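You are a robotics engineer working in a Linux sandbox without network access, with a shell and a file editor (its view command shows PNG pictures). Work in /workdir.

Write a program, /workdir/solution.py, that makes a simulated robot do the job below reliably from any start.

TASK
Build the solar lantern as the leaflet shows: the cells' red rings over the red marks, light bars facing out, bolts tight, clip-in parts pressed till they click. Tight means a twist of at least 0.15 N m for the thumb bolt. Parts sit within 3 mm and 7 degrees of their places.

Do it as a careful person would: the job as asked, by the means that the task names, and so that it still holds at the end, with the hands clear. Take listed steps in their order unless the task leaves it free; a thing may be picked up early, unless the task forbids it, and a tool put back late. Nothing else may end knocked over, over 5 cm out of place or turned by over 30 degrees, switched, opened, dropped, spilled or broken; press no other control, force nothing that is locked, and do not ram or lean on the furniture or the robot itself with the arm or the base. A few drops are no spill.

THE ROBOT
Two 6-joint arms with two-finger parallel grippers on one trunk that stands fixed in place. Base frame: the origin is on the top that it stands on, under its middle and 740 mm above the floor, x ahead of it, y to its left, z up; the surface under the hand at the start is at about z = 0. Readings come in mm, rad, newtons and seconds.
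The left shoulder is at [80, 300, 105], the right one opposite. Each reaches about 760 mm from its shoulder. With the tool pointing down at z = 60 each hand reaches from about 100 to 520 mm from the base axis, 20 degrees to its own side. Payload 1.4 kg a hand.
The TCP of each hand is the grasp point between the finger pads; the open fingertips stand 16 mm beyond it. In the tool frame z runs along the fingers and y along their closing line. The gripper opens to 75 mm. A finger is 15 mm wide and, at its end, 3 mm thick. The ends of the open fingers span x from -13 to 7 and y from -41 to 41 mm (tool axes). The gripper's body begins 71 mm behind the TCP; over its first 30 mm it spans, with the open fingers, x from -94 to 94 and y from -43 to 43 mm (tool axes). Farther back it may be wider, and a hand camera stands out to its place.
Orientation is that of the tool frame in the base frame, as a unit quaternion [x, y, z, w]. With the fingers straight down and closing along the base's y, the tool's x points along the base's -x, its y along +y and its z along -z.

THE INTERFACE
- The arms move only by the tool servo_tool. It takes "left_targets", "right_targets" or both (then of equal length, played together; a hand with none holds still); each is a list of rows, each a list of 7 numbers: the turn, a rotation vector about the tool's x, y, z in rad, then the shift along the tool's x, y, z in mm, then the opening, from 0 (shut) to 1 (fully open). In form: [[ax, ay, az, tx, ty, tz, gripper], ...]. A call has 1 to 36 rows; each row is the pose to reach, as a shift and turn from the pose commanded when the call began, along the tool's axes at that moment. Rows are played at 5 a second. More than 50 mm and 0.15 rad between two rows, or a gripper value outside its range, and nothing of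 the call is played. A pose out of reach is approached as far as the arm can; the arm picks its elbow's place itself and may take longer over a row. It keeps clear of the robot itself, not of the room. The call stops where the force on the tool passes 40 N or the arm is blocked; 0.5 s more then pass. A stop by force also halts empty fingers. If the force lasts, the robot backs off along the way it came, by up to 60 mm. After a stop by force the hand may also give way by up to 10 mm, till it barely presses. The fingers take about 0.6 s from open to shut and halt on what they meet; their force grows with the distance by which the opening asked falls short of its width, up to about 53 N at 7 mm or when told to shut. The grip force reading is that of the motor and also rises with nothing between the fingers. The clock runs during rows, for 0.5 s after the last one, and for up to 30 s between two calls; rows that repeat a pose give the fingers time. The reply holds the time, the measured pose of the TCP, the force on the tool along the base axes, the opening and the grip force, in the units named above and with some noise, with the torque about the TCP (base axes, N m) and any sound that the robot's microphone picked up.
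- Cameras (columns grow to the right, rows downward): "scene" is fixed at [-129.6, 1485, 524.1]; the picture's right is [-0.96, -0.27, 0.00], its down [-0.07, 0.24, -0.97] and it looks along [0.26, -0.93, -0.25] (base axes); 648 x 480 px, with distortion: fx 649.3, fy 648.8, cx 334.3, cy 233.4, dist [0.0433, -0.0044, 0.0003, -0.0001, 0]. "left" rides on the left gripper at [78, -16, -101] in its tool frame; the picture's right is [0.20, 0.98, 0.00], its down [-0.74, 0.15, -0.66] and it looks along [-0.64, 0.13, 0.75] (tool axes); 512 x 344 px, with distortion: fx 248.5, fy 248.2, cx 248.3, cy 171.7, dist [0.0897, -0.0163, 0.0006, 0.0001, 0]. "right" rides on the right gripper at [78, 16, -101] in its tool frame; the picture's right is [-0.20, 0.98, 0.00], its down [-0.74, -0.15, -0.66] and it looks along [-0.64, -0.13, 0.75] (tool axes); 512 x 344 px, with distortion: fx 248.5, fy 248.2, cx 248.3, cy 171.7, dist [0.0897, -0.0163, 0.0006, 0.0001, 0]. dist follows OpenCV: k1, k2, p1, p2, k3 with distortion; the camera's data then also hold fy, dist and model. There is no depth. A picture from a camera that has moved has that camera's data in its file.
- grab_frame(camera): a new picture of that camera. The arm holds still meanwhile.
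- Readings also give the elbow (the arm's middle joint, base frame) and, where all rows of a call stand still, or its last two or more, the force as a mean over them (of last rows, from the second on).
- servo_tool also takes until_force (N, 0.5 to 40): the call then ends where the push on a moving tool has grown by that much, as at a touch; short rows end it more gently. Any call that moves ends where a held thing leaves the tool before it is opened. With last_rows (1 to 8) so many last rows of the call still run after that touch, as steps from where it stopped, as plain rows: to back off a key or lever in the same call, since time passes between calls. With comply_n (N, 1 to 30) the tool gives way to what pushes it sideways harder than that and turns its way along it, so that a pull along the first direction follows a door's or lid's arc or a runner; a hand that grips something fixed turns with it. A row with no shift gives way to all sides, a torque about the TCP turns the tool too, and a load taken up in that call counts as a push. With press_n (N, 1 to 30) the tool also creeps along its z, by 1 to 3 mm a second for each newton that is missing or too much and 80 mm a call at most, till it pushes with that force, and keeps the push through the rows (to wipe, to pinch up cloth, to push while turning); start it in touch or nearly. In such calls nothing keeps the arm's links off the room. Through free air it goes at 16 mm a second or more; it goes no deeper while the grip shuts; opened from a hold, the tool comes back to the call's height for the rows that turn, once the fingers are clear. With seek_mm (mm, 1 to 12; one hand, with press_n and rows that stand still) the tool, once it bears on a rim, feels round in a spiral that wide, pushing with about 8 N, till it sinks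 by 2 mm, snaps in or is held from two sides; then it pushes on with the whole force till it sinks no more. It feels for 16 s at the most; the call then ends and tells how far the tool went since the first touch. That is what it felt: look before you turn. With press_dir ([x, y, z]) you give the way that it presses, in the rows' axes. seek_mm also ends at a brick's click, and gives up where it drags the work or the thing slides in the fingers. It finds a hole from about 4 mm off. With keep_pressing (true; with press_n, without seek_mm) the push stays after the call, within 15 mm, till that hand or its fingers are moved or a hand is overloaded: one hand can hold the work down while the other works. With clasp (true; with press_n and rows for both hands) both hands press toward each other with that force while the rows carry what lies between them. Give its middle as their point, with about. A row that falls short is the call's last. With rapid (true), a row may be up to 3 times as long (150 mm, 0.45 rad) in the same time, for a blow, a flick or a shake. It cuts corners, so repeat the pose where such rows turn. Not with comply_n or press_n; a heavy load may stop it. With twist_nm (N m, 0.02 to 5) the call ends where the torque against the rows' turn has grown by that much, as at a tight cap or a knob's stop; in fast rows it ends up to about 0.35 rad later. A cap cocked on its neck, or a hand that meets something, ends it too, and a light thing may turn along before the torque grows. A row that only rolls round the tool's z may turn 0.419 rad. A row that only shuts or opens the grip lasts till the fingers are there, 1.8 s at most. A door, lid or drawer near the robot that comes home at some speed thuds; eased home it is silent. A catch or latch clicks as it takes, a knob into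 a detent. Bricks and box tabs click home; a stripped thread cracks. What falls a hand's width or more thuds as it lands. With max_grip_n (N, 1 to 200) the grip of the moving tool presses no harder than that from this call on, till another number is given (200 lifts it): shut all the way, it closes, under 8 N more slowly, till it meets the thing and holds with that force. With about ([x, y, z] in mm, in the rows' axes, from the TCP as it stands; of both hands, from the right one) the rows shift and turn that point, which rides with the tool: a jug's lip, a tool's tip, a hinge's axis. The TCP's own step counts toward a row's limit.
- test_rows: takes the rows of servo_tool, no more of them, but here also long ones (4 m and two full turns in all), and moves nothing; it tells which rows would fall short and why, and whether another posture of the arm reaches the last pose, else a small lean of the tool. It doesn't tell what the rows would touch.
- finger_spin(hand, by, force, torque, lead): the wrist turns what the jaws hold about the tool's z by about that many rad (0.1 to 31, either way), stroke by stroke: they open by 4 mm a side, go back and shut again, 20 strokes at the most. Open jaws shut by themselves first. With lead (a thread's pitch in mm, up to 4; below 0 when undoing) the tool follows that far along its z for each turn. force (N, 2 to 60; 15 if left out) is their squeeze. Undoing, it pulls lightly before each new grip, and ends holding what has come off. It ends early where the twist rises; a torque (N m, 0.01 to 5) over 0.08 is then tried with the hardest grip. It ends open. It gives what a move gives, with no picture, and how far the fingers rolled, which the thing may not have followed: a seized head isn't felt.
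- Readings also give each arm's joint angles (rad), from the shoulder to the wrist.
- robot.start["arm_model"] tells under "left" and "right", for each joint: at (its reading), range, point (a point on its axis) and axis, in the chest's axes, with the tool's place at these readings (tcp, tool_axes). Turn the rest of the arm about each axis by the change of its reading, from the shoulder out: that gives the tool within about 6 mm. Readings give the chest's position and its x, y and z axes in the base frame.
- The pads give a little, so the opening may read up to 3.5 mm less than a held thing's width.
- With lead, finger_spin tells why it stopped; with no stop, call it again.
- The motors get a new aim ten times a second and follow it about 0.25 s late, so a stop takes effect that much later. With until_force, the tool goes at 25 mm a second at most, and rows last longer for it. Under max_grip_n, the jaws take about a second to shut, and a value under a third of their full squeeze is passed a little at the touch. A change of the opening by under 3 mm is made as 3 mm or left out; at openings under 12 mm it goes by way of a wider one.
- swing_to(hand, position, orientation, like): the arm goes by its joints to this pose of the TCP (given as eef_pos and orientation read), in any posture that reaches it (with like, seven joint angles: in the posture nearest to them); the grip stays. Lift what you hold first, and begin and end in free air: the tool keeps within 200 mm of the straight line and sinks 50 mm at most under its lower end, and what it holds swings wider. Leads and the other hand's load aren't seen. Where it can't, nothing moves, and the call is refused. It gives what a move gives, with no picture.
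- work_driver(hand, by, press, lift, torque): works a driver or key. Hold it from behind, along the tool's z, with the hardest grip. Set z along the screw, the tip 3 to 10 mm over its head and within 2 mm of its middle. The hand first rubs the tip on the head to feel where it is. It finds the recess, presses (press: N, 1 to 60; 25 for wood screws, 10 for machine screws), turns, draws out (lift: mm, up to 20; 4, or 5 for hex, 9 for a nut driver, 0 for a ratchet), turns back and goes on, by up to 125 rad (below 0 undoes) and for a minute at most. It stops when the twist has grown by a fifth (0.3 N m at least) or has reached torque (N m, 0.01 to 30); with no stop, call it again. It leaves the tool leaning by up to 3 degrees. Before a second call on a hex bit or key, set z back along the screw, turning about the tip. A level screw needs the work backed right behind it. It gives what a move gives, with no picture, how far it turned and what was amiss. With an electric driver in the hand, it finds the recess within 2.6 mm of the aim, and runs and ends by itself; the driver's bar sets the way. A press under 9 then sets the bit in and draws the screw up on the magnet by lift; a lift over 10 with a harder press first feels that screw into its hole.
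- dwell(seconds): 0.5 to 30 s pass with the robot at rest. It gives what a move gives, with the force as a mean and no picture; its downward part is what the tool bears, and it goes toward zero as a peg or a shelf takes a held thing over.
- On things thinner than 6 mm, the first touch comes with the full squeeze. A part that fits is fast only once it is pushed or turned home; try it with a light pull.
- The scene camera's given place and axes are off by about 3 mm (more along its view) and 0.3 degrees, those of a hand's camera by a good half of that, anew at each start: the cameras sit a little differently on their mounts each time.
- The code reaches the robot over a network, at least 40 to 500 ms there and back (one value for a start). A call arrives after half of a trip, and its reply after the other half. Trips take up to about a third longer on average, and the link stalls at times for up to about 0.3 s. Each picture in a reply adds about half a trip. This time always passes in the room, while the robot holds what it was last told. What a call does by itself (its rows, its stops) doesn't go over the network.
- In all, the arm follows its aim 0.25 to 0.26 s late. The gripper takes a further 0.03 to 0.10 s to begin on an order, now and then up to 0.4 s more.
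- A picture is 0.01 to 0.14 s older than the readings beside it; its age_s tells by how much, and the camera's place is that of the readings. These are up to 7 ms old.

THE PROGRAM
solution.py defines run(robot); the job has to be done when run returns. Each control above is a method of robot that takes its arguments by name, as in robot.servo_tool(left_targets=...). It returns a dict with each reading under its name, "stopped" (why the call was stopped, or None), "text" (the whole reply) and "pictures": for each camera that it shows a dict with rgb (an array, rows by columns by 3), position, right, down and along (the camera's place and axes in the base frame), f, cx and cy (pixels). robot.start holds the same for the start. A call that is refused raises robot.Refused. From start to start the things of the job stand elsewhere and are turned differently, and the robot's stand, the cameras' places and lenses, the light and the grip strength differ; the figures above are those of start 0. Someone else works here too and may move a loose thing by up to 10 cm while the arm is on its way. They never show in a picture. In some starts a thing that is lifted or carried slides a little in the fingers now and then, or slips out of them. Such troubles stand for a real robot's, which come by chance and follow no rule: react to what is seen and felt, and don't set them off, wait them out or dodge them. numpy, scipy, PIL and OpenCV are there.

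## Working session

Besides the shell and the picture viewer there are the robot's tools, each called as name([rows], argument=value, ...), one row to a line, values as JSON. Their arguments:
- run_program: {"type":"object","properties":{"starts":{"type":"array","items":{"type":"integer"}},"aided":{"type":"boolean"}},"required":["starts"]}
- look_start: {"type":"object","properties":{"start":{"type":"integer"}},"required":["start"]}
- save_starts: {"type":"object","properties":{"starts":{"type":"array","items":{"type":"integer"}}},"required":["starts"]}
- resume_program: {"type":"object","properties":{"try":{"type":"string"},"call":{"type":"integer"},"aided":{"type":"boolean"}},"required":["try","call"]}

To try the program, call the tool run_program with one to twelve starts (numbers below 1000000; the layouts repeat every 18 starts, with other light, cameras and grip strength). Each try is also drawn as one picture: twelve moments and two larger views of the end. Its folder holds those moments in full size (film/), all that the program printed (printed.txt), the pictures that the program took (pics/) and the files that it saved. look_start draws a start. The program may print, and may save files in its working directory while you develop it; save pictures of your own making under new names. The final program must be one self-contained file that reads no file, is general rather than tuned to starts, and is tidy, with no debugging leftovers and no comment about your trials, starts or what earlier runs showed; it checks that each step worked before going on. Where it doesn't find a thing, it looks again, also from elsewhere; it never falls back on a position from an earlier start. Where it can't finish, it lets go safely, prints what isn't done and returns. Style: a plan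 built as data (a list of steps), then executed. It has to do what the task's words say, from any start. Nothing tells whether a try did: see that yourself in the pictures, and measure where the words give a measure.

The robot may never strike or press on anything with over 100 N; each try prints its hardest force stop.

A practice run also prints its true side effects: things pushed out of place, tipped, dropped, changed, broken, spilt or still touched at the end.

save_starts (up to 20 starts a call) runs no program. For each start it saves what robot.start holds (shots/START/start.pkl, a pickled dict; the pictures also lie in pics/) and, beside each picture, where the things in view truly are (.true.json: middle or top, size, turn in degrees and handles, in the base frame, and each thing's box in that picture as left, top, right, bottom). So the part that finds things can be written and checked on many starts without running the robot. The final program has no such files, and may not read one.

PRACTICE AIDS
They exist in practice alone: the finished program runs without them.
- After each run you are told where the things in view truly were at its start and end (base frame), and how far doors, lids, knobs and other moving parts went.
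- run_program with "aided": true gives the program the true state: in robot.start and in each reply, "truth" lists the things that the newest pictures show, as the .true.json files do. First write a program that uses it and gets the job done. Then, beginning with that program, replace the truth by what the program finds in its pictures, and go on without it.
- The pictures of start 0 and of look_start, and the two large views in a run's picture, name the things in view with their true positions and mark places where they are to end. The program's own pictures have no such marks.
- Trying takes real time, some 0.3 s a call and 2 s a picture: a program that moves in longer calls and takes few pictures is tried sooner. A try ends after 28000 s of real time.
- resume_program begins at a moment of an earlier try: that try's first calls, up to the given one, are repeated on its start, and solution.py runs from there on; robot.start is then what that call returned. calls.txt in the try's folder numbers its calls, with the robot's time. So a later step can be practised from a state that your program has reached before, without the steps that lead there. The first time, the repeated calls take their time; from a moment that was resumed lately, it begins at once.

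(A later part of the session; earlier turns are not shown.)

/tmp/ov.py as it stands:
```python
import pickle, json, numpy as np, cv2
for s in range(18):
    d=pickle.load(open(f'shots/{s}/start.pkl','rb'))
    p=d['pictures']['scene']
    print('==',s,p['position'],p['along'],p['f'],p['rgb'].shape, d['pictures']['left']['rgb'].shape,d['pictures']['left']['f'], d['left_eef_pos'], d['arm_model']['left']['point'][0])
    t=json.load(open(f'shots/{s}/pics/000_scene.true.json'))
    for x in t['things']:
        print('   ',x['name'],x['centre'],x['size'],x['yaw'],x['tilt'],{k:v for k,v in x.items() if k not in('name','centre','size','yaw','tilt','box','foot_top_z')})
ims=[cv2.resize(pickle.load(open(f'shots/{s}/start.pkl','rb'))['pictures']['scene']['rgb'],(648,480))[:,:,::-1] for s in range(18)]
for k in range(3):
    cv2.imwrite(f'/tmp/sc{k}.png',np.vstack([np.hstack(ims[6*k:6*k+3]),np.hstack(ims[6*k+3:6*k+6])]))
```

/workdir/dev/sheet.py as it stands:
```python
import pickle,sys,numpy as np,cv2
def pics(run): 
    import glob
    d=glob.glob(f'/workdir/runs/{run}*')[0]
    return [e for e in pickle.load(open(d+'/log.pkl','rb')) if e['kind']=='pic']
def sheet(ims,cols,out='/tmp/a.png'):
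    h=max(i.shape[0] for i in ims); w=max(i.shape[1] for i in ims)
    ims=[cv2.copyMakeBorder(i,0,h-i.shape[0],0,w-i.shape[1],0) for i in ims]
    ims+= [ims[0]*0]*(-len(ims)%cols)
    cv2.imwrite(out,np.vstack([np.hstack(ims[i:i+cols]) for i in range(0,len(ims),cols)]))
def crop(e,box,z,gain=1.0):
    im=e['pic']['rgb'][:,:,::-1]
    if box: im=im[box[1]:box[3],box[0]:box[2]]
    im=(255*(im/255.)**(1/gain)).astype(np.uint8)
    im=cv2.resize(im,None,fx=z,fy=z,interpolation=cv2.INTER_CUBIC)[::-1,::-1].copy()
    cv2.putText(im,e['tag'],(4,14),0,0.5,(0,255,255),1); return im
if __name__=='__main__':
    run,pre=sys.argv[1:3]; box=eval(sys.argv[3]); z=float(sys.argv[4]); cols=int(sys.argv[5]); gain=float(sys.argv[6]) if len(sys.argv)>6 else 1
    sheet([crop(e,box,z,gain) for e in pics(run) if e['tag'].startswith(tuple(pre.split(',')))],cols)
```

```bash
cd /workdir; cat src/70_bench.py src/75_hands.py src/78_sites.py src/80_plan.py
```

```text
# ---------------------------------------------------------------- looking about and getting about

SURVEY = {  # swivel, radius and roll of each hand for the first look at the bench
    'left': [(45, 230, -50), (15, 290, 0), (30, 290, 50), (15, 230, 50), (-30, 170, -50), (-60, 230, 50), (-45, 290, 100)],
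    'right': [(-30, 170, -50), (0, 230, -100), (15, 170, -50), (45, 290, -100), (15, 290, 0), (30, 230, 50), (-15, 170, 100)],
}
LOOSE_KINDS = ('deck', 'foot', 'roof', 'tray', 'pillar rack', 'bar rack', 'handle', 'disc', 'globe', 'core', 'stopper', 'knob')
IN_SEAT = spread_of(0.5, 0.5, 0.4, 0.7, 0.7, 1)
HALF_TURN = rot_z(180)


class Trouble(Exception):
    pass


class Bench:
    """The robot with all that it knows of the bench."""

    def __init__(self, robot):
        self.robot, self.belief, self.clutter = robot, Belief(), Clutter()
        left, right = self.arms = [Arm(robot, self.belief, side) for side in SURVEY]
        left.other, right.other = right, left
        self.things = [Thing(self.belief, kind) for kind in LOOSE_KINDS]
        for holder in [self.one(kind) for kind in SEATS]:
            for kind, seat in SEATS[holder.kind]:
                self.things.append(Thing(self.belief, kind))
                self.things[-1].put(holder, seat, IN_SEAT)
                self.things[-1].homes = [(holder, seat)]
        for kind, seat in SPARE_SEATS.items():
            self.one(kind).homes = [(self.one('tray'), seat)]
        self.eyes = Eyes(self.belief, self.things)
        self.hazards = []
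        self.overviews = []

    def one(self, kind):
        return next(thing for thing in self.things if thing.kind == kind)

    def family(self, thing):
        """A thing and all that it carries."""
        return [thing] + [each for other in self.things if other.parent is thing for each in self.family(other)]

    def lose(self, thing):
        for each in self.family(thing):
            each.known = False
        thing.lose()

    def room(self, *without):
        room = Room(self.clutter, [(thing.shape, thing.pose()) for thing in self.things
                                   if thing.known and thing not in without])
        room.hazards = self.hazards
        return room

    def load(self, arm):
        return arm.held and np.vstack([skin_balls(thing.shape, inv(arm.hand.pose()) @ thing.pose())
                                       for thing in self.family(arm.held)])

    def rest_posture(self, arm):
        return posture(arm, -25 * arm.sign, 210, 200, 20, 0)

    def go(self, arm, joints, opening):
        """Takes an arm to some joint readings round all that is known. None tells that there is no way."""
        room = self.room(*self.family(arm.held) if arm.held else ())
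        route = find_route(room, arm, joints, arm.width if arm.held else max(opening, arm.opening), self.load(arm))
        if route is None:
            return None
        if arm.adrift:
            arm.anchor()
        return arm.follow(arm.joint_line(route), opening) and norm((arm.joints - joints) * SWEEP) < 15

    def park(self, arm):
        rest = self.rest_posture(arm)
        return norm(arm.joints - rest) > 0.1 and self.go(arm, rest, arm.opening) is not None

    def travel(self, arm, joints, opening=None):
        """Like go, but a free hand that is in the way makes room. Tells whether the arm got there."""
        for _ in range(3):
            arrived = self.go(arm, joints, arm.opening if opening is None else opening)
            if arrived:
                return True
            if (arm.other.held or not self.park(arm.other)) and arrived is None:
                break
        return False

    def snap(self, arm):
        reply = self.robot.grab_frame(camera=arm.side)
        for each in self.arms:
            each.settle()
        return View(arm, reply['pictures'][arm.side])

    def view_of(self, arm, points, **wishes):
        """Takes a free hand's camera to where it sees some points. Gives the picture, or None."""
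        for joints in itertools.islice(viewpoints(self.room(), arm, points, **wishes), 4):
            if self.travel(arm, joints, 0):
                return self.snap(arm)
        return None

    def look_over(self):
        """Pictures of the whole bench, before anything is known of it."""
        views = []
        for arm in self.arms:
            arm.anchor()
            arm.follow(arm.joint_line([arm.joints, posture(arm, arm.sign * arm.joints[0] / DEG, 240, 200, 15, 0)]), 0)
        for arm in self.arms:
            for swivel, radius, roll in SURVEY[arm.side]:
                arm.follow(arm.joint_line([arm.joints, posture(arm, swivel, radius, 200, 15, roll)]))
                views.append(self.snap(arm))
            arm.follow(arm.joint_line([arm.joints, self.rest_posture(arm)]))
        return views

    def survey(self):
        views = self.look_over()
        for kind in LOOSE_KINDS:
            self.find(views, self.one(kind), LOOKS[kind].rests[:1])
        for view in views:
            self.clutter.note(view, self.things)
        for thing in self.things:
            if thing.known:
                self.read_details(views, thing)
        return views

    def find(self, views, thing, rests):
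        """Looks in some pictures for a thing, with all that it carries."""
        for holder, seat in thing.homes:
            if holder.known:
                before = self.belief.save()
                thing.put(holder, seat, IN_SEAT)
                thing.known = True
                scores = [self.eyes.observe(view, thing) or 0 for view in self.eyes.best_views(views, thing, 3)]
                if scores and np.mean(scores) > 0.5:
                    return True
                self.belief.restore(before)
        family, own = self.family(thing), thing.shape
        thing.shape = Shape(*[solid.moved(inv(thing.pose()) @ each.pose()) for each in family for solid in each.shape.solids])
        for each in family:
            each.known = False
        found = self.eyes.find(views, thing, rests)
        thing.shape = own
        for each in family:
            each.known = found
        return found

    def search_views(self, near):
        """Pictures of ever wider rings round a place, then of the whole bench, patch by patch."""
        patches = [(near, radius, span) for radius, span in ((60, 220), (110, 260), (130, 300))] if near is not None else []
        patches += [((x, y), 110, 300) for y in (130, -100, 360, -330, 590) for x in (150, 400)]
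        eyes = []
        for middle, radius, span in patches:
            points = np.array([(middle[0] + r * np.cos(a), middle[1] + r * np.sin(a), 12)
                               for r in (radius / 2, radius) for a in np.arange(8) * np.pi / 4])
            free = [arm for arm in self.arms if not arm.held]
            for arm in sorted(free, key=lambda arm: norm(arm.base[:2, 3] - middle[:2])):
                view = self.view_of(arm, points, span=span, pitch=58, unlike=eyes[-2:])
                if view:
                    eyes.append(view.camera()[:3, 3])
                    yield view
                    break

    def locate(self, thing):
        """Looks for a thing from one place after another, and keeps off the places where it may stand."""
        if thing.last_seen is not None:
            height = max((each.pose()[2, 3] - thing.pose()[2, 3] + each.shape.high[2]) for each in self.family(thing))
            self.hazards = [(Shape(rod('dark', 200 + 2 * thing.shape.reach, 0, height)), shift(*thing.last_seen[:2]))]
        views = []
        for view in self.search_views(thing.last_seen):
            views.append(view)
            found = self.find(views[-3:], thing, thing.looks.rests)
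            dbg('search', self, view, [thing], found, thing.middle())
            if found:
                self.read_details(views, thing)
                for each in self.family(thing):
                    self.clutter.excuse(each)
                break
        self.hazards = []
        return thing.known

    def read_details(self, views, thing):
        """Settles which way round a thing lies, and where the foot has its red marks."""
        if thing.kind in ('deck', 'cell', 'bar'):
            turned, lead = self.eyes.prefer(views, thing, [(thing.shape, UPRIGHT), (thing.shape, HALF_TURN)])
            if turned and lead > 0.04:
                thing.put(thing.parent, thing.local @ HALF_TURN, self.belief.covariance[thing.slots, thing.slots].copy())
            return lead
        if thing.kind == 'foot' and len(self.family(thing)) == 1:
            self.marks = []
            for y in CELL_YS:
                places = [(CELL_X + way * MARK_OFFSET, y) for way in (1, -1)]
                self.marks.append(places[self.eyes.prefer(views, thing, [(foot_shape([xy]), UPRIGHT) for xy in places])[0]])
            thing.shape = foot_shape(self.marks)
# ---------------------------------------------------------------- taking and placing

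SQUEEZE = {'globe': 20}
CREEP, SLIDE = spread_of(0.2, 0.05, 0.2, 0.1, 0.3, 0.1), spread_of(4, 0.2, 4, 0.5, 8, 0.5)
IN_GRIP = np.diag(1 / np.array([np.inf, 0.3, np.inf, 1 * DEG, np.inf, 1 * DEG]) ** 2)


def say(*words):
    print(*words, flush=True)


class Hands(Bench):
    def lift_of(self, part):
        """How far a part has to rise to be clear of its holder."""
        sunk = part.parent.shape.high[2] - part.local[2, 3] + part.shape.floor(part.local) if part.parent else 0
        return 22 + max(sunk, 0)

    def pick_of(self, part):
        return Pick(self.room(*self.family(part)), part.kind, part.pose(), self.lift_of(part))

    def check_on(self, view, part):
        """Makes sure by a picture that a loose part is where it was."""
        root = part.parent or part
        root.loosen(level_doubt(root.pose(), 0.5, 0.05, 0.05, 0.5))
        planned = part.pose()
        scores = [self.see_lying(view, root)] + ([self.eyes.observe(view, part, 0.45)] if part.parent else [])
        dbg('pre', self, view, [root, part], scores, twist_of(inv(planned) @ part.pose()))
        if (scores[-1] or 0) < 0.45:
            self.lose(root if (scores[0] or 1) < 0.35 else part)
            raise Setback(f'the {part.kind} is not where it was')
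        planned = part.pose()
        if part.kind != 'foot':
            self.read_details([view], part)
        if norm(twist_of(inv(planned) @ part.pose())[3:]) > 1:
            raise Setback(f'the {part.kind} lies the other way round')

    def take(self, part, move):
        """Grips a part and lifts it."""
        arm, pick = move.arm, move.pick
        grasp = inv(part.pose()) @ pick.tool
        if not self.travel(arm, arm.joints_for(backed(pick.tool, move.back)), pick.opening):
            raise Setback(f'no way to the {part.kind}')
        self.check_on(self.snap(arm), part)
        tool = part.pose() @ grasp
        arm.slide_to(backed(tool, move.back - 6))
        arm.slide_to(backed(tool, 5), 10)
        if norm(twist_of(inv(backed(tool, 5)) @ arm.hand.pose())[:3]) > 5:
            arm.slide_to(backed(tool, move.back), 10)
            raise Setback(f'something is in the way to the {part.kind}')
        arm.home_on(backed(tool, 5), 1.0, 2)
        arm.slide_to(tool, 3, free=False)
        arm.home_on(tool, 1.4, 1)
        dbg('at', twist_of(inv(tool) @ arm.hand.pose()))
        lift = self.lift_of(part)
        arm.settle()
        arm.grip(0, SQUEEZE.get(part.kind, 200))
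        dbg('width', arm.width, move.width)
        if not -min(4.5, 0.7 * move.width) < arm.width - move.width < 2:
            arm.grip(pick.opening)
            arm.slide_to(backed(tool, move.back), 10)
            self.lose(part)
            raise Setback(f'the fingers missed the {part.kind}')
        part.hang_on(arm.hand)
        arm.held, arm.held_width = part, arm.width
        self.align(part, arm, move.hold, grasp)
        arm.slide_to(raised(arm.hand.pose(), lift), 10)
        view = self.snap(arm)
        dbg('held', self, view, [part], self.see_held(view, part), getattr(part, 'surprise', 0), twist_of(inv(part.local) @ inv(grasp)))

    def align(self, part, arm, hold, grasp):
        """The fingers centre a part and turn its faces their way."""
        wanted = min((inv(twin @ hold) for twin in twins_of(part.kind)),
                     key=lambda local: norm(turn_of(local[:3, :3].T @ inv(grasp)[:3, :3])))
        to_part = adjoint(inv(part.local))
        part.loosen(to_part @ spread_of(0.8, 4, 0.8, 8, 1.5, 5) @ to_part.T)
        to_tool = adjoint(wanted)
        self.belief.learn(part, arm.hand, wanted, to_tool.T @ IN_GRIP @ to_tool)

    def see_held(self, view, part):
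        """Follows a held part, which may have slid between the fingers."""
        to_part = adjoint(inv(part.local))
        part.loosen(to_part @ CREEP @ to_part.T)
        return self.eyes.observe(view, part, 0.38, to_part @ SLIDE @ to_part.T)

    def see_lying(self, view, thing):
        """Follows a thing on the bench, which may have been nudged."""
        return self.eyes.observe(view, thing, 0.42, level_doubt(thing.pose(), 5, 0.05, 0.05, 4))

    def push(self, arm, force, point, rows=6):
        """Winds the arm up to press down with a force at a point in the tool's frame, then lets off."""
        start, place = arm.aim, arm.joints
        wound = arm.give(place, -force * EZ, point)
        arm.play([start + wound * share for share in (*np.linspace(0, 1, rows + 1)[1:], 1, 1)])
        dbg('pushed', apply(arm.hand.pose(), point) - apply(arm.pose_at(place), point), arm.force)
        arm.play([arm.aim + (arm.joints - arm.aim) * share for share in (0.4, 0.7, 0.85)])
        dbg('let off', apply(arm.hand.pose(), point) - apply(arm.pose_at(place), point), arm.force)

    def let_go(self, arm, opening, back):
        arm.play([arm.aim + (arm.joints - arm.aim) * 0.7])
        arm.held = None
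        arm.grip(opening)
        arm.slide_to(backed(arm.hand.pose(), back), 10)

    def poke(self, point, force):
        """Presses down on a point with the shut fingers' ends. Gives the height over the point at which they met something."""
        cost, arm, tool, tip = min((plan_poke(self.room(), arm, point) for arm in self.arms), key=lambda plan: plan[0])
        dbg('poke', arm.side, cost, np.arccos(-tool[2, 2]) / DEG)
        if cost == np.inf or not self.travel(arm, arm.joints_for(raised(tool, 14)), 0):
            raise Setback('no way to press')
        arm.slide_to(raised(tool, 4), 4)
        arm.home_on(raised(tool, 4), 0.7)
        arm.slide_to(raised(tool, -6), 2, free=False)
        dbg('touch', apply(arm.hand.pose(), tip) - point)
        self.push(arm, force, tip)
        height = apply(arm.hand.pose(), tip)[2] - point[2]
        arm.slide_to(raised(arm.hand.pose(), 16), 8)
        return height

    def clicks(self):
        return sum(arm.clicks for arm in self.arms)
# ---------------------------------------------------------------- choosing places on the bench

REGRASP = 12.0
LAYS = {'stopper': [UPRIGHT, rot_y(5), rot_y(9)]}  # how a part is let go on the bench, if not as it usually lies


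def lying(shape, way):
    """A shape's pose when it is turned in some way and touches the bench."""
    return shift(z=shape.floor(way)) @ way


def settled(shape, place):
    """The pose that a shape comes to when it is let go on the bench with a small tilt."""
    up = place[2, :3]
    face = np.eye(3)[np.argmax(np.abs(up))] * np.sign(up[np.argmax(np.abs(up))])
    out = place @ pose(turn(unit(np.cross(face, up)) * np.arccos(min(1.0, face @ up))))
    out[2, 3] = shape.floor(out)
    return out


def free_spots(room, shape, rest, places, headings, clear=14):
    """Poses on the bare bench at which a shape has room, and a cost for what stands near them."""
    spots = np.array([shift(x, y) @ rot_z(heading) for x, y in places for heading in headings])
    skin = spread_over(apply(rest, shape.skin), 80)
    skin[:, 2] = 0
    bare = room.clutter.is_bare(carried(spots, np.c_[skin, skin[:, 2]])[..., :3].reshape(-1, 3)).reshape(len(spots), -1)
    gaps = room.gaps(carried(spots, np.c_[skin + 22 * EZ, np.full(len(skin), 8)]), floor=False)
    low = room.gaps(carried(spots, np.c_[skin + 6 * EZ, np.zeros(len(skin))]), floor=False)
    rows = (low > clear) & (gaps > clear - 8) & (bare.mean(1) > 0.3)
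    funnel = [(*apply(rest, shape.middle)[:2], z, radius) for z, radius in ((45, 70), (100, 100), (160, 130))]
    crowding = sum(np.maximum(10 - room.gaps(carried(spots[rows], [ball]), floor=False), 0) for ball in funnel)
    return spots[rows], crowding / 25 + (FAR - low[rows]) / 4


def table_grasps(arm, kind, grasps, rest):
    """The grasps' costs with the part lying free on the bench."""
    tools = rest @ twins_of(kind)[::1 if LOOKS[kind].turns else 6] @ grasps.tool[:, None]
    gaps = Room(None, []).gaps(carried(tools, hand_balls(arm.sign, grasps.width[:, None] + 10)))
    return gap_costs(gaps, 0.8).min(1)
# ---------------------------------------------------------------- the plan

# seat: the part's pose in the foot's frame. entry, clip: the heights over the seat at which it first meets what takes it
# and at which its clip stops it. drop: how far over the seat it may be let go. press: the push that sends it home, in N.
Step = namedtuple('Step', 'name kind host seat entry clip drop press')
PLAN = [
    Step('first cell', 'cell', 'foot', shift(CELL_X, CELL_YS[0], 14.7), 9, 5, 3, 16),
    Step('second cell', 'cell', 'foot', shift(CELL_X, CELL_YS[1], 14.7), 9, 5, 3, 16),
    Step('dimmer board', 'board', 'foot', shift(38, 0, 12.2), 3, 0, 1, 8),
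    Step('deck', 'deck', 'foot', shift(0, 0, 15), 31, 0, 0, 8),
    Step('port stopper', 'stopper', 'deck', shift(-38, 0, 29.6), 5.8, 2.3, 0, 22),
    Step('dimmer knob', 'knob', 'deck', shift(38, 0, 36.5), 9.7, 2, 0, 22),
    Step('lamp core', 'core', 'deck', shift(0, 0, 39.7), 14.3, 0, 0, 8),
    *[Step(f'light bar {k + 1}', 'bar', 'lamp core', rot_z(90 * k) @ shift(0, -11.05, 44), 33.7, 0, 22, 0) for k in range(4)],
    Step('globe', 'globe', 'deck', shift(0, 0, 35.4), 60.6, 0, 0, 0),
    Step('mirror disc', 'disc', 'globe', shift(0, 0, 100.4), 9, 0, 0, 0),
    *[Step(f'pillar {k + 1}', 'pillar', 'deck', shift(x, 0, 35.4), 7.7, 0, 0, 0) for k, x in enumerate(BOLT_XS)],
    Step('roof', 'roof', 'deck', shift(0, 0, 117.5), 6, 0, 0, 8),
    *[Step(f'thumb bolt {k + 1}', 'bolt', 'roof', shift(x, 0, 20), 113.5, 0, 75, 0) for k, x in enumerate(BOLT_XS)],
    Step('solar panel', 'panel', 'roof', shift(0, 0, 131.9), 1.6, 1, 3, 22),
    Step('handle', 'handle', 'roof', shift(0, 0, 133.5), 7.6, 2, 3, 22),
]
```

```bash
cd /workdir; cat src/83_fitting.py src/85_build.py dev/dbg.py dev/x_run.py dev/mk.sh dev/all.py dev/ds.py dev/ov.py dev/lg.sh
```

```text
# ---------------------------------------------------------------- fitting a held part

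SEARCH = [0.42 * np.sqrt(k) * np.array([np.cos(2.4 * k), np.sin(2.4 * k)]) for k in range(14)]


class Fitting:
    """A held part on its way into its seat. Heights are those of the part over its seat."""

    def __init__(self, builder, step, move):
        self.builder, self.step, self.move = builder, step, move
        self.arm, self.part = move.arm, move.arm.held
        wanted = (inv(builder.goal(step)) @ move.place.tool @ self.part.local)[:3, :3]
        self.clicks_before = builder.clicks()
        self.twin = max(twins_of(step.kind), key=lambda twin: np.trace(twin[:3, :3].T @ wanted))

    def goal(self):
        return self.builder.goal(self.step) @ self.twin

    def tool(self, height, aside=(0, 0)):
        return shift(*aside, height) @ self.goal() @ inv(self.part.local)

    def offset(self):
        return self.part.pose()[:3, 3] - self.goal()[:3, 3]

    def tilt(self):
        return turn_of(self.part.pose()[:3, :3] @ self.goal()[:3, :3].T) / DEG

    def clicked(self):
        return self.builder.clicks() > self.clicks_before

    def tip(self):
        return apply(self.part.local, (0, 0, self.part.shape.low[2]))

    def sight(self, helper):
        """Looks at the part and at the lantern with both hands' cameras."""
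        builder, part = self.builder, self.part
        view = builder.snap(self.arm)
        scores = builder.see_held(view, part), builder.see_lantern(view, self.step)
        dbg('sight', builder, view, [*builder.anchors(self.step), part], *scores, getattr(part, 'surprise', 0), self.offset(), self.tilt())
        if helper:
            scores = builder.see_lantern(helper, self.step), builder.eyes.observe(helper, part, 0.38)
            dbg('sight', builder, helper, [*builder.anchors(self.step), part], *scores[::-1], getattr(part, 'surprise', 0), self.offset(), self.tilt())

    def approach(self):
        builder, arm, step, part = self.builder, self.arm, self.step, self.part
        if not builder.travel(arm, arm.joints_for(self.tool(step.entry + 12))):
            raise Trouble('no way to the lantern')
        end = spread_over(part.shape.skin[part.shape.skin[:, 2] < part.shape.low[2] + 50], 20)
        points = np.vstack([apply(part.pose(), end), apply(raised(self.goal(), step.entry - 10), end)])
        self.sight(builder.view_of(arm.other, points, pitch=30, unlike=[arm.camera.pose()[:3, 3]]))
        arm.slide_to(self.tool(step.entry + 4), 4)
        self.sight(builder.snap(arm.other))

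    def lower(self, aside, lowest):
        """Lets the part down in short strokes till it bears on something. Gives its height there."""
        height = self.offset()[2]
        while height > lowest:
            self.arm.slide_to(self.tool(max(height - 8.5, lowest - 5), aside), 2.2, free=False)
            before, height = height, self.offset()[2]
            if height > before - 5:
                break
        return height

    def insert(self):
        """Tries one spot after another, wherever the part catches, till it is down as far as it goes without force."""
        step, arm = self.step, self.arm
        lowest = max(self.move.place.extra, step.clip) + 1.9
        caught = step.entry
        for count, aside in enumerate(SEARCH):
            arm.slide_to(self.tool(caught + 2.5, aside), 3)
            if count % 6 == 5:
                self.sight(self.builder.snap(arm.other))
            arm.home_on(self.tool(caught + 2.5, aside), 0.6, 1)
            before = self.offset()
            height = self.lower(aside, lowest)
            dbg('peck', aside, before, self.offset(), self.tilt())
            if height <= lowest or self.clicked():
                return
            caught = height
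        raise Trouble('does not go in')

    def finish(self):
        builder, step, arm, part, move = self.builder, self.step, self.arm, self.part, self.move
        if move.place.extra == 0 and step.press:
            builder.push(arm, step.press, self.tip())
            dbg('pressed', self.offset())
        host, seat = builder.placed[step.host]
        part.put(host, inv(seat) @ step.seat @ self.twin, spread_of(0.7, 0.7, 3, 2, 2, 2))
        builder.let_go(arm, move.place.opening, move.back)
        part.built = True
        builder.placed[step.name] = part, step.seat @ self.twin
        for again in range(3):
            for view in (builder.snap(arm), builder.snap(arm.other)):
                scores = builder.see_lantern(view, step), builder.eyes.observe(view, part, 0.38)
                dbg('after', builder, view, [*builder.anchors(step), part], *scores, twist_of(inv(self.goal()) @ part.pose()))
            if self.clicked() or not step.clip or again == 2:
                break
            dbg('poked', builder.poke(apply(part.pose(), (0, 0, part.shape.high[2])), step.press + 5 * again))
            part.loosen(spread_of(0.3, 0.3, 3, 1, 1, 1))
class Builder(Hands):
    def __init__(self, robot):
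        super().__init__(robot)
        self.foot = self.one('foot')
        self.placed = {'foot': (self.foot, UPRIGHT)}

    def goal(self, step):
        host, seat = self.placed[step.host]
        return host.pose() @ inv(seat) @ step.seat

    def anchors(self, step):
        names = dict.fromkeys(['foot', 'deck', 'roof', step.host])
        return [self.placed[name][0] for name in names if name in self.placed]

    def see_lantern(self, view, step):
        """Follows the lantern by the parts of it that matter for a step. Gives their scores."""
        self.foot.loosen(level_doubt(self.foot.pose(), 0.6, 0.02, 0.02, 0.5))
        return [self.eyes.observe(view, thing, 0.42) for thing in self.anchors(step)]

    def rate_sites(self, steps):
        """Poses for the foot, with the costs of doing the steps there."""
        lantern = self.family(self.foot)
        places = [(x, y) for x in range(150, 431, 28) for y in range(-180, 331, 34)]
        sites, costs = free_spots(self.room(*lantern), self.foot.shape, UPRIGHT, places, range(0, 360, 20))
        keep = np.argsort(costs + norm(sites[:, :2, 3] - (230, 0)) / 40)[:360]
        sites, costs = np.r_[[self.foot.pose()], sites[keep]], np.r_[0, costs[keep]]
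        scene = [(thing.shape, inv(self.foot.pose()) @ thing.pose()) for thing in lantern]
        gone, table = list(lantern), {}
        for step in steps:
            part = next((thing for thing in self.things if thing.kind == step.kind and thing not in gone), None)
            gone.append(part)
            if part.known and step.kind not in ('knob', 'core', 'globe', 'disc', 'pillar'):
                grasps, least = some_grasps(step.kind), np.inf
                pick = Pick(self.room(*gone), step.kind, part.pose(), self.lift_of(part))
                for arm in self.arms:
                    picks = end_costs(pick, arm, grasps)
                    if step.kind in ('stopper', 'handle'):
                        rest = lying(part.shape, LAYS.get(step.kind, part.looks.rests)[0])
                        picks = np.minimum(picks, REGRASP / 2 + table_grasps(arm, step.kind, grasps, rest))
                    least = np.minimum(least, spot_costs(arm, step.kind, grasps, grasps.cost + picks, sites, step.seat, scene,
                                                         step.entry + 12, min(step.drop, 16)))
                costs = costs + np.minimum(least, 40)
                table[step.name] = least
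            scene = scene + [(part.shape, step.seat)]
        return sites, costs, table

    def set_down(self, part, goal):
        """Moves a part to another place on the bench."""
        place = Place(self.room(*self.family(part)), part.kind, [goal], 22, 0)
        move = plan_move(self.arms, grasps_of(part.kind), self.pick_of(part), place)
        if not move:
            return False
        dbg('plan', 'shift ' + part.kind, move)
        self.take(part, move)
        self.lay_down(move, goal)
        return True

    def lay_down(self, move, goal):
        arm, part = move.arm, move.arm.held
        goal = min((goal @ twin for twin in twins_of(part.kind)),
                   key=lambda each: norm(turn_of((each @ inv(part.local))[:3, :3].T @ move.place.tool[:3, :3])))
        if not self.travel(arm, arm.joints_for(raised(goal @ inv(part.local), 22))):
            raise Setback(f'no way to lay the {part.kind} down')
        view = self.snap(arm)
        dbg('sight', self, view, [part], self.see_held(view, part))
        arm.slide_to(raised(goal @ inv(part.local), 4), 6)
        arm.slide_to(raised(goal @ inv(part.local), -1.5), 2, free=False)
        dbg('down', twist_of(inv(goal) @ part.pose()))
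        part.lay(settled(part.shape, part.pose()), 2, 3)
        self.let_go(arm, move.place.opening, move.back)
        self.check_on(self.snap(arm), part)

    def stand_foot(self, steps):
        sites, costs, _ = self.rate_sites(steps)
        costs[0] -= 4
        for row in np.argsort(costs)[:12]:
            if row == 0 or self.set_down(self.foot, sites[row]):
                return

    def relay(self, part, step):
        """Lays a part down elsewhere or on another face, so that a hand can take it the way that its step needs."""
        grasps, room = some_grasps(part.kind), self.room(part)
        pick, place = self.pick_of(part), Place(room, part.kind, [self.goal(step)], step.entry + 12, step.drop)
        picks, places = (np.array([grasps.cost + end_costs(end, arm, grasps) for arm in self.arms]) for end in (pick, place))
        lays = [lying(part.shape, way) for way in LAYS.get(part.kind, part.looks.rests[:1])]
        if any(self.set_down(part, goal) for goal in self.waystations(part, grasps, lays, picks, places, place)):
            return True
        onward = np.full(len(grasps.cost), np.inf)
        for lay in lays:
            last = table_grasps(self.arms[0], part.kind, grasps, settled(part.shape, lay)) + places.min(0)
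            onward = np.minimum(onward, table_grasps(self.arms[0], part.kind, grasps, lay) + last.min())
        now = settled(part.shape, pose(part.pose()[:3, :3]))
        onward[np.isfinite(picks).any(0)] = np.inf
        return any(self.set_down(part, goal) for goal in self.waystations(part, grasps, [now], picks, [grasps.cost + onward] * 2))

    def waystations(self, part, grasps, lays, picks, places, place=None):
        """Poses on the bench that suit both the grasps that bring a part and those that take it on, the best first."""
        room, options = self.room(part), []
        spots = [(x, y) for x in range(180, 461, 56) for y in range(-330, 451, 60)]
        for number, lay in enumerate(lays):
            frames, costs = free_spots(room, part.shape, lay, spots, range(0, 360, 30), 18)
            rows = np.argsort(costs + norm(frames[:, :2, 3] - part.middle()[:2]) / 300)[:360]
            frames, costs = frames[rows], costs[rows] + number
            for end, way in ((picks, lay), (places, settled(part.shape, lay))):
                costs += np.min([spot_costs(arm, part.kind, grasps, own, frames, way, [], 22)
                                 for arm, own in zip(self.arms, end)], 0)
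            options += [(cost, frame @ lay) for cost, frame in zip(costs, frames) if np.isfinite(cost)]
        for _, goal in sorted(options, key=lambda option: option[0])[:40]:
            pick = Pick(room, part.kind, settled(part.shape, goal), 22)
            onward = grasps._replace(cost=np.min(places, 0))
            if plan_move(self.arms, onward, pick, place):
                yield goal

    def plan_step(self, step):
        best = None, None
        for part in self.things:
            if part.kind == step.kind and part.known and not part.built:
                place = Place(self.room(part), step.kind, [self.goal(step)], step.entry + 12, step.drop)
                move = plan_move(self.arms, grasps_of(step.kind), self.pick_of(part), place, best[1].cost - 0.5 if best[1] else np.inf)
                best = (part, move) if move else best
        return best

    def recover(self):
        for thing in self.things:
            if not thing.known and thing.parent is None and not self.locate(thing):
                raise Trouble(f'the {thing.kind} is not to be found')

    def attempt(self, name, action, *arguments):
        for _ in range(6):
            try:
                self.recover()
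                return action(*arguments)
            except Setback as setback:
                say(f'{name}: {setback}')
                dbg('SETBACK', setback)
        raise Trouble(f'{name} failed')

    def fit_part(self, step):
        part, move = self.plan_step(step)
        for _ in range(3):
            if not move and self.relay(next(thing for thing in self.things if thing.kind == step.kind and not thing.built), step):
                part, move = self.plan_step(step)
        if not move:
            raise Trouble('no plan')
        dbg('plan', step.name, move)
        self.take(part, move)
        fitting = Fitting(self, step, move)
        fitting.approach()
        fitting.insert()
        fitting.finish()
import pickle,os,io,time
np.set_printoptions(precision=1,suppress=True,linewidth=200)
DBG={'n':0,'f':None,'robot':None,'t0':time.time()}
def fmt(x):
    if isinstance(x,np.ndarray): return str(np.r_[x[:3],x[3:]/DEG] if x.shape==(6,) and np.abs(x[3:]).max()<0.3 and DBG.get('tw') else x)
    if isinstance(x,(float,np.floating)): return f'{x:.2f}'
    if isinstance(x,(list,tuple)) and not hasattr(x,'_fields'): return '['+' '.join(map(fmt,x))+']'
    if isinstance(x,Move):
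        f=lambda o:f'lean {np.degrees(np.arccos(-o.tool[2,2])):.0f} x{o.extra:.0f} o{o.opening:.0f} c{o.cost:.1f}' if o else '-'
        return f'{x.arm.side} c{x.cost:.1f} w{x.width:.0f} | {f(x.pick)} | {f(x.place)}'
    if isinstance(x,Thing): return x.kind
    return str(x)
def dbg(tag,*a):
    n=len(DBG['robot'].log)-1+DBG['n'] if DBG['robot'] else 0
    DBG['tw']=tag in('pre','after','at','held')
    if a and isinstance(a[0],Bench):
        b,view,things=a[:3]; a=(view.arm.side[0],)+a[3:]
        os.makedirs('ov',exist_ok=True); cam=view.camera()
        P=[Outline(view.picture,cam,view.scene(t,b.things),0,3.0).pixels for t in things if t.known and view.share_in_sight(t.shape,t.pose())>0]
        names={id(v):k for k,v in SHAPES.items()}
        pickle.dump(dict(arm=view.arm.side,cam=cam,width=view.width,hand=view.arm.hand.pose(),other=(view.arm.other.hand.pose(),view.arm.other.width),
            things=[(t.kind,t.pose(),t in things,b.belief.doubt(t,view.arm.camera) if t in things else None) for t in b.things if t.known],
            lens=(view.picture.focal,view.picture.centre,view.picture.dist),last=things[-1].pose()),open(f'ov/{n:04d}_{view.arm.side[0]}_{tag}.pkl','wb'))
        np.savez_compressed(f'ov/{n:04d}_{view.arm.side[0]}_{tag}.npz',rgb=view.picture.rgb.astype(np.uint8),*P)
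    with open('dbg.txt','a') as f: print(n,tag,*map(fmt,a),file=f)
class Rec:
    "logs every call"
    def __init__(s,robot): s.r=robot; s.start=robot.start; s.Refused=robot.Refused; s.log=[('start',{},robot.start)]; DBG['robot']=s
    def __getattr__(s,name):
        if name.startswith('__'): raise AttributeError(name)
        f=getattr(s.r,name)
        def g(**kw):
            try: r=f(**kw)
            except s.Refused as e: s.log.append((name,kw,{'refused':str(e)})); dbg('REFUSED',name,e); raise
            s.log.append((name,kw,r))
            x=[l for l in r['text'].split('\n') if l and not l.startswith(('time','left_','right_','chest','stops so far')) and 'joints allow' not in l]
            if x and name!='grab_frame': dbg('#',' | '.join(x)[:300])
            return r
        return g
    def save(s): pickle.dump(s.log,open('log.pkl','wb'))
class Pk(pickle.Pickler):
    def persistent_id(s,o):
        if isinstance(o,Rec): return ('robot',0)
        if isinstance(o,type) and globals().get(o.__name__) is o and o.__module__==Rec.__module__: return ('g',o.__name__)
        if isinstance(o,Shape):
            for k,v in SHAPES.items():
                if v is o: return ('shape',k)
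        if isinstance(o,Looks):
            for k,v in LOOKS.items():
                if v is o: return ('looks',k)
class Upk(pickle.Unpickler):
    def persistent_load(s,p): return DBG['robot'] if p[0]=='robot' else globals()[p[1]] if p[0]=='g' else SHAPES[p[1]] if p[0]=='shape' else LOOKS[p[1]]
def keep_state(b,tag):
    n=len(DBG['robot'].log)-1+DBG['n']; os.makedirs('st',exist_ok=True)
    with open(f'st/{n:04d}.pkl','wb') as f: Pk(f).dump(b)
    dbg('STATE',tag,f"t={time.time()-DBG['t0']:.0f}")
def load_state(path):
    DBG['n']=int(os.path.basename(path)[:4]); return Upk(open(path,'rb')).load()
RESUME='/workdir/runs/017_start0/st/0622.pkl'; UPTO=18; SKIP=()
def run(robot):
    R=Rec(robot)
    try:
        if RESUME:
            b=load_state(RESUME)
            for a in b.arms: a.clicks=0
        else: b=Builder(R); b.survey(); b.attempt('foot',b.stand_foot,PLAN); keep_state(b,'survey')
        for step in PLAN[:UPTO]:
            if step.name in b.placed or step.name in SKIP: continue
            b.attempt(step.name,b.fit_part,step); keep_state(b,step.name)
    except Trouble as e: say('TROUBLE',e); dbg('TROUBLE',e)
    finally: R.save()
#!/bin/bash
# builds solution.py from src and the given dev files
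cd /workdir; python3 - "$@" <<'P'
import glob,sys
open('solution.py','w').write('\n\n'.join(open(f).read() for f in sorted(glob.glob('src/*.py'))+['dev/'+a+'.py' for a in sys.argv[1:]]))
P
python3 -m py_compile solution.py
import os; os.environ['OMP_NUM_THREADS']=os.environ['OPENBLAS_NUM_THREADS']='1'
import glob,pickle,sys,time,json
for f in sorted(glob.glob('/workdir/src/*.py')): exec(compile(open(f).read(),f,'exec'))
cv2.setNumThreads(1)
np.set_printoptions(precision=2,suppress=True,linewidth=170)
sys.path.insert(0,'/workdir/dev')
from sheet import sheet
def getlog(pat): return pickle.load(open(sorted(glob.glob(f'/workdir/runs/{pat}/log.pkl'))[-1],'rb'))
def survey_log(s): return getlog(f'00[89]_start{s}' if s<14 else f'010_start{s}')
def truths(log):
    T={}
    for n,k,r in log:
        for x in r.get('truth') or []: T[(x['name'],tuple(x['centre']))]=x
    return list(T.values())
def overlay(view,things,z=2,box=None,gain=1.3,tag='',only=None):
    pic=view.picture; cam=view.camera(); P=[]
    for t in things:
        if t.known and (only is None or t in only) and view.share_in_sight(t.shape,t.pose())>0:
            P.append(Outline(pic,cam,view.scene(t,things),0,2.0).pixels)
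    P=np.vstack(P) if P else np.zeros((0,2))
    if box is None: box=(0,0,512,290) if only is None or not len(P) else np.r_[np.maximum(P.min(0)-15,0),np.minimum(P.max(0)+15,pic.size)].astype(int)
    if z>50: z=min(z/(box[2]-box[0]),0.75*z/(box[3]-box[1]))
    im=(255*(pic.rgb[box[1]:box[3],box[0]:box[2],::-1]/255)**(1/gain)).astype(np.uint8)
    im=cv2.resize(im,None,fx=z,fy=z,interpolation=cv2.INTER_CUBIC)
    for p in P:
        q=(p-box[:2]+0.5)*z-0.5
        cv2.circle(im,tuple(int(v) for v in np.rint(q*16)),9,(255,0,255),-1,cv2.LINE_AA,4)
    im=im[::-1,::-1].copy(); cv2.putText(im,tag,(4,14),0,0.5,(0,255,255),1); return im
class Stub: pass
def replay_survey(s):
    log=survey_log(s); R=Stub(); R.start=log[0][2]; B=Belief(); A={k:Arm(R,B,k) for k in('left','right')}; views=[]; A['left'].other,A['right'].other=A['right'],A['left']
    for n,k,r in log[1:]:
        if n=='grab_frame': views.append(View(A[k['camera']],r['pictures'][k['camera']]))
        else: [a.take_reading(r) for a in A.values()]
    return log,B,A,views
def compare(view,things,t,size=200,tag=''):
    "real crop beside rendered crop"
    pic=view.picture; cam=view.camera(); P=pic.project(apply(inv(cam)@t.pose(),t.shape.skin)); c=(P.min(0)+P.max(0))/2; h=(P.max(0)-P.min(0)).max()/2+6
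    g=np.linspace(h,-h,size); px=np.stack(np.meshgrid(g,g),-1)+c
    real=lookup(pic.rgb,px,cv2.INTER_CUBIC); col=trace(view.scene(t,things),cam[:3,3],pic.rays(px)@cam[:3,:3].T)[1].reshape(size,size,3)
    im=np.clip(np.vstack([real,col])[...,::-1],0,255).astype(np.uint8).copy(); cv2.putText(im,tag,(2,12),0,0.45,(0,255,255),1); return im
def draw_map(C,things,tag='',z=3):
    C.distance(np.zeros((1,3))); h=C.heights
    im=np.zeros(h.shape+(3,),np.uint8); im[C.bare]=(80,80,20); im[h>0]=cv2.applyColorMap(np.clip(h,0,255).astype(np.uint8),cv2.COLORMAP_AUTUMN)[h>0]; im[h>160]=(200,200,200)
    im=cv2.resize(im,None,fx=z,fy=z,interpolation=cv2.INTER_NEAREST)
    for t in things:
        if t.known:
            for p in apply(t.pose(),t.shape.skin):
                q=((p-GRID_LOW)/CELL+0.5)*z; im[int(np.clip(q[0],0,im.shape[0]-1)),int(np.clip(q[1],0,im.shape[1]-1))]=(255,255,0) if t.kind not in('handle','core','knob','stopper','disc','globe') else (255,0,255)
    im=im[::-1,::-1].copy(); cv2.putText(im,tag,(4,14),0,0.5,(0,255,255),1); return im
def state(run,n):
    "loads a pickled Builder offline"
    if 'Upk' not in globals(): exec(open('/workdir/dev/dbg.py').read(),globals()); np.set_printoptions(precision=2)
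    return load_state(sorted(glob.glob(f'/workdir/runs/{run}*/st/{n:04d}.pkl'))[-1])
def why(end,arm,G):
    t,c=end.survey(arm,G); rows=np.flatnonzero(np.isfinite(c.min((1,2))))
    o=best_options(end,arm,G,rows,t,c) if len(rows) else []
    return {int(r):x.cost for r,x in zip(rows,o) if x.cost<np.inf},len(rows)
exec(open('/workdir/dev/all.py').read())
class Shot:
    def __init__(s,f):
        s.name=f.split('/')[-3][:3]+':'+f.split('/')[-1][:-4]; d=s.d=pickle.load(open(f,'rb')); rgb=np.load(f[:-3]+'npz')['rgb']; fo,c,di=d['lens']
        s.picture=Picture(dict(rgb=rgb,f=fo[0],fy=fo[1],cx=c[0],cy=c[1],dist=di)); s.cam=d['cam']
        for shape,place in hand_shapes(d['hand'],d['width']): s.picture.hidden|=s.picture.silhouette(shape,inv(s.cam)@place,2)
        s.k=next((i for i,t in enumerate(d['things']) if np.allclose(t[1],d['last']) and t[2]),None); s.kind=d['things'][s.k][0] if s.k is not None else None
    def scene(s,k=None,place=None):
        k=s.k if k is None else k; T=s.d['things']; sh=lambda kind:foot_shape([(14.4,-11.1),(14.4,11.1)]) if kind=='foot' else SHAPES[kind]
        return [(sh(T[k][0]),T[k][1] if place is None else place)]+[(sh(t[0]),t[1]) for i,t in enumerate(T) if i!=k]+hand_shapes(s.d['hand'],s.d['width'])+hand_shapes(*s.d['other'])
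    def side(s,size=200,k=None,place=None,tag=''):
        sc=s.scene(k,place); pic=s.picture; P=pic.project(apply(inv(s.cam)@sc[0][1],sc[0][0].skin)); c=(P.min(0)+P.max(0))/2; h=(P.max(0)-P.min(0)).max()/2+8
        g=np.linspace(h,-h,size); px=np.stack(np.meshgrid(g,g),-1)+c
        real=lookup(pic.rgb,px,cv2.INTER_CUBIC); col=trace(sc,s.cam[:3,3],pic.rays(px)@s.cam[:3,:3].T)[1].reshape(size,size,3)
        im=np.clip(np.vstack([real,col])[...,::-1],0,255).astype(np.uint8).copy(); cv2.putText(im,s.name[4:]+tag,(2,12),0,0.45,(0,255,255),1); return im
def shots(run,a=0,b=9999,kinds=None,tags=None):
    out=[]
    for f in sorted(glob.glob(f'/workdir/runs/{run}*/ov/*.pkl')):
        n=f.split('/')[-1][:-4]
        if a<=int(n[:4])<=b and (not tags or n.split('_')[2] in tags):
            d=pickle.load(open(f,'rb'))
            if kinds and not any(t[0] in kinds and t[2] and np.allclose(t[1],d['last']) for t in d['things']): continue
            s=Shot(f)
            if s.kind and s.picture.shows(s.picture.project(apply(inv(s.cam)@d['last'],SHAPES[s.kind].middle))): out.append(s)
    return out
if __name__=='__main__' and len(sys.argv)>3:
    S=shots(sys.argv[1],int(sys.argv[2]),int(sys.argv[3]),sys.argv[4].split(',') if len(sys.argv)>4 else None)
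    sheet([s.side(int(sys.argv[6]) if len(sys.argv)>6 else 230) for s in S],int(sys.argv[5]) if len(sys.argv)>5 else 7)
import sys,glob,numpy as np,cv2
sys.path.insert(0,'/workdir/dev')
from sheet import sheet
# usage: ov.py run first last [cols] [size] [plain|full]
run=sorted(glob.glob(f'/workdir/runs/{sys.argv[1]}*'))[-1]; a,b=int(sys.argv[2]),int(sys.argv[3]); cols=int(sys.argv[4]) if len(sys.argv)>4 else 5; S=int(sys.argv[5]) if len(sys.argv)>5 else 340
opt=' '.join(sys.argv[6:]); ims=[]
for f in sorted(glob.glob(run+'/ov/*.npz')):
    name=f.split('/')[-1][:-4]
    if not a<=int(name[:4])<=b: continue
    if 'only=' in opt and not any(k in name for k in opt.split('only=')[1].split()[0].split(',')): continue
    d=np.load(f); rgb=d['rgb']; Ps=[d[k] for k in d.files if k!='rgb' and len(d[k])]
    P=Ps[-1] if Ps else np.array([[0,0],[511,343.]])
    c=(P.min(0)+P.max(0))/2; h=max((P.max(0)-P.min(0)).max()/2+25,55)
    if 'full' in opt: c=np.array([256,172.]); h=256
    z=S/(2*h); M=np.array([[-z,0,S/2+z*c[0]],[0,-z,S/2+z*c[1]]])
    im=cv2.warpAffine((255*(rgb[...,::-1]/255)**(1/1.3)).astype(np.uint8),M,(S,S),flags=cv2.INTER_CUBIC)
    for k,Q in enumerate(Ps if 'plain' not in opt else []):
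        for p in Q@M[:,:2].T+M[:,2]: cv2.circle(im,tuple(int(v) for v in np.rint(p*16)),10,(255,0,255) if k==len(Ps)-1 else (255,255,0),-1,cv2.LINE_AA,4)
    cv2.putText(im,name,(4,14),0,0.5,(0,255,255),1); ims.append(im)
sheet(ims,cols)
#!/bin/bash
# lg.sh RUN first last [egrep -v pattern]
grep -v -e ' let off' -e ' at \[' -e '# stops so far: [^|]*$' $(ls -d /workdir/runs/$1* | tail -1)/dbg.txt | awk -v a=$2 -v b=$3 '$1>=a && $1<=b' | egrep -v "${4:-XXXX}" | cut -c1-150
```

```bash
cd /workdir; dev/lg.sh 019 725 900 | head -70; cat dev/ed.py; python3 dev/ov.py 019 755 800 4 420 full
```

```text
725 after r [None None] 0.63 [ 0.4  0.1  0.7  0.   0.3 -0. ]
725 after l [0.87 0.69] 0.50 [ 0.2  0.3 -0.  -0.2  0.1 -0. ]
725 STATE pillar 2 t=187
725 plan roof left c3.8 w56 | lean 18 x0 o74 c1.2 | lean 18 x0 o68 c1.0
728 pre l [0.57] [ 0.2 -0.8 -0.  -0.  -0.1  0.3]
734 width 55.80 56
736 held l 0.61 9.83 [ 1.6 -0.1  0.1 -0.1  0.3  0. ]
742 sight l 0.65 [None None] 1.42 [-2.5  1.6 14.4] [0.3 0.5 0.2]
742 sight r 0.66 [0.66 0.73] 11.70 [-3.5  3.5 14.7] [-0.2  0.7  0.4]
745 sight l 0.66 [None None] 0.26 [-1.9  1.4  7.8] [ 0.2  0.4 -0.1]
745 sight r 0.68 [0.77 0.71] 11.29 [-1.5  2.7  7.7] [ 0.1  0.6 -0.2]
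748 peck [0. 0.] [ 0.7 -0.3  7.6] [-0.3 -1.2  1.8] [-0.5 -0.  -0.1]
749 pushed [-2.   1.1 -1.3] [ 1.9 -1.6 10.6]
750 pressed [-0.9 -0.1  1.4]
755 after l [None None 0.69] 0.69 [-0.  -0.8  1.4 -0.8 -0.1  0. ]
755 after r [0.69 0.71 0.68] 0.68 [-0.9 -1.6  0.6  0.3  0.4 -0.7]
755 STATE roof t=259
755 plan thumb bolt 1 right c4.1 w21 | lean 36 x0 o39 c0.8 | lean 36 x0 o34 c0.9
757 pre r [None 0.60] [ 0.7  0.1  0.1 -0.2 -0.1  0. ]
761 width 20.50 21.30
763 held r 0.68 44.63 [ 4.8 15.8 -3.6  3.5 -1.6 -0.4]
768 sight r 0.70 [None None 0.86] 1.83 [ -1.2   3.1 127.2] [ 0.3 -0.1  0.1]
768 sight l 0.10 [0.84 0.74 0.56] 1.83 [ -0.8   4.4 126.5] [ 0.3 -0.2 -0.4]
771 sight r 0.68 [None None 0.82] 1.24 [ -0.6   0.6 116.9] [-0.1 -0.2  0.1]
771 sight l 0.13 [0.80 0.76 0.55] 1.24 [  0.    0.7 116.8] [-0.1 -0.2  0. ]
774 peck [0. 0.] [ -0.1   0.8 117. ] [  3.2   6.3 116.4] [ 1.5 -1.   0.1]
777 peck [-0.3  0.3] [ -0.1  -1.4 118. ] [  2.2   4.  116.5] [ 1.1 -0.7  0.1]
780 peck [ 0.1 -0.6] [  0.4  -0.3 119.1] [  2.5   4.6 116.5] [ 1.3 -0.8 -0. ]
783 peck [0.4 0.6] [ -0.6  -0.9 117. ] [  2.4   6.  116.5] [ 1.3 -0.8  0.2]
786 peck [-0.8 -0.1] [ -1.8  -0.9 119.8] [  1.2   3.4 116.6] [ 1.1 -0.6  0.1]
789 sight r 0.68 [None None 0.86] 6.65 [  0.8  -1.4 119. ] [-0.2 -0.1  0.4]
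789 sight l 0.11 [0.81 0.78 0.55] 6.65 [  0.9  -1.3 118.9] [-0.2 -0.1  0.2]
790 peck [ 0.8 -0.5] [  0.9  -1.3 118.9] [  2.8   3.8 116.9] [ 1.  -0.6 -0.1]
793 peck [-0.3  1. ] [  1.8  -0.1 120.3] [  0.7   5.  116.9] [ 1.1 -0.5 -0.1]
795 peck [-0.5 -1. ] [ -0.6  -0.4 119.3] [  2.9   2.2 116.8] [ 1.1 -1.  -0. ]
798 peck [1.1 0.4] [  0.8   0.4 119.9] [  5.3   5.  116.9] [ 1.1 -1.  -0.1]
800 peck [-1.2  0.5] [ -1.9   0.8 119.6] [  1.8   3.9 116.6] [ 1.1 -0.8 -0.2]
803 peck [ 0.6 -1.2] [  0.9  -2.3 120.2] [  2.6   2.9 117.1] [ 0.8 -0.6  0.1]
806 sight r 0.68 [None None 0.82] 4.88 [  2.    1.1 119.7] [ 0.2 -0.1 -0.3]
806 sight l 0.10 [0.85 0.77 0.56] 4.88 [  1.3   1.3 119.7] [ 0.2 -0.2 -0.3]
808 peck [0.4 1.3] [ -1.    2.  119.9] [  1.9   4.9 117. ] [ 1.1 -0.5  0.1]
811 peck [-1.3 -0.7] [ -1.2  -0.9 119.2] [  0.5   3.5 117. ] [ 1.2 -0.7  0. ]
814 peck [ 1.5 -0.3] [  1.7  -0.4 120.2] [  4.    2.5 117. ] [ 0.8 -0.5 -0.2]
814 TROUBLE does not go in
def sub(f,a,b,c=1):
    f=f if '/' in f else __import__('glob').glob(f'/workdir/src/{f}*.py')[0]
    s=open(f).read(); assert a in s,(f,a); open(f,'w').write(s.replace(a,b) if c==0 else s.replace(a,b,c))
def between(f,a,b,new):
    "replaces from the start of a up to (not including) b; b=None: to the end"
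    f=f if '/' in f else __import__('glob').glob(f'/workdir/src/{f}*.py')[0]
    s=open(f).read(); i=s.index(a); j=len(s) if b is None else s.index(b,i+1); open(f,'w').write(s[:i]+new+s[j:])
```

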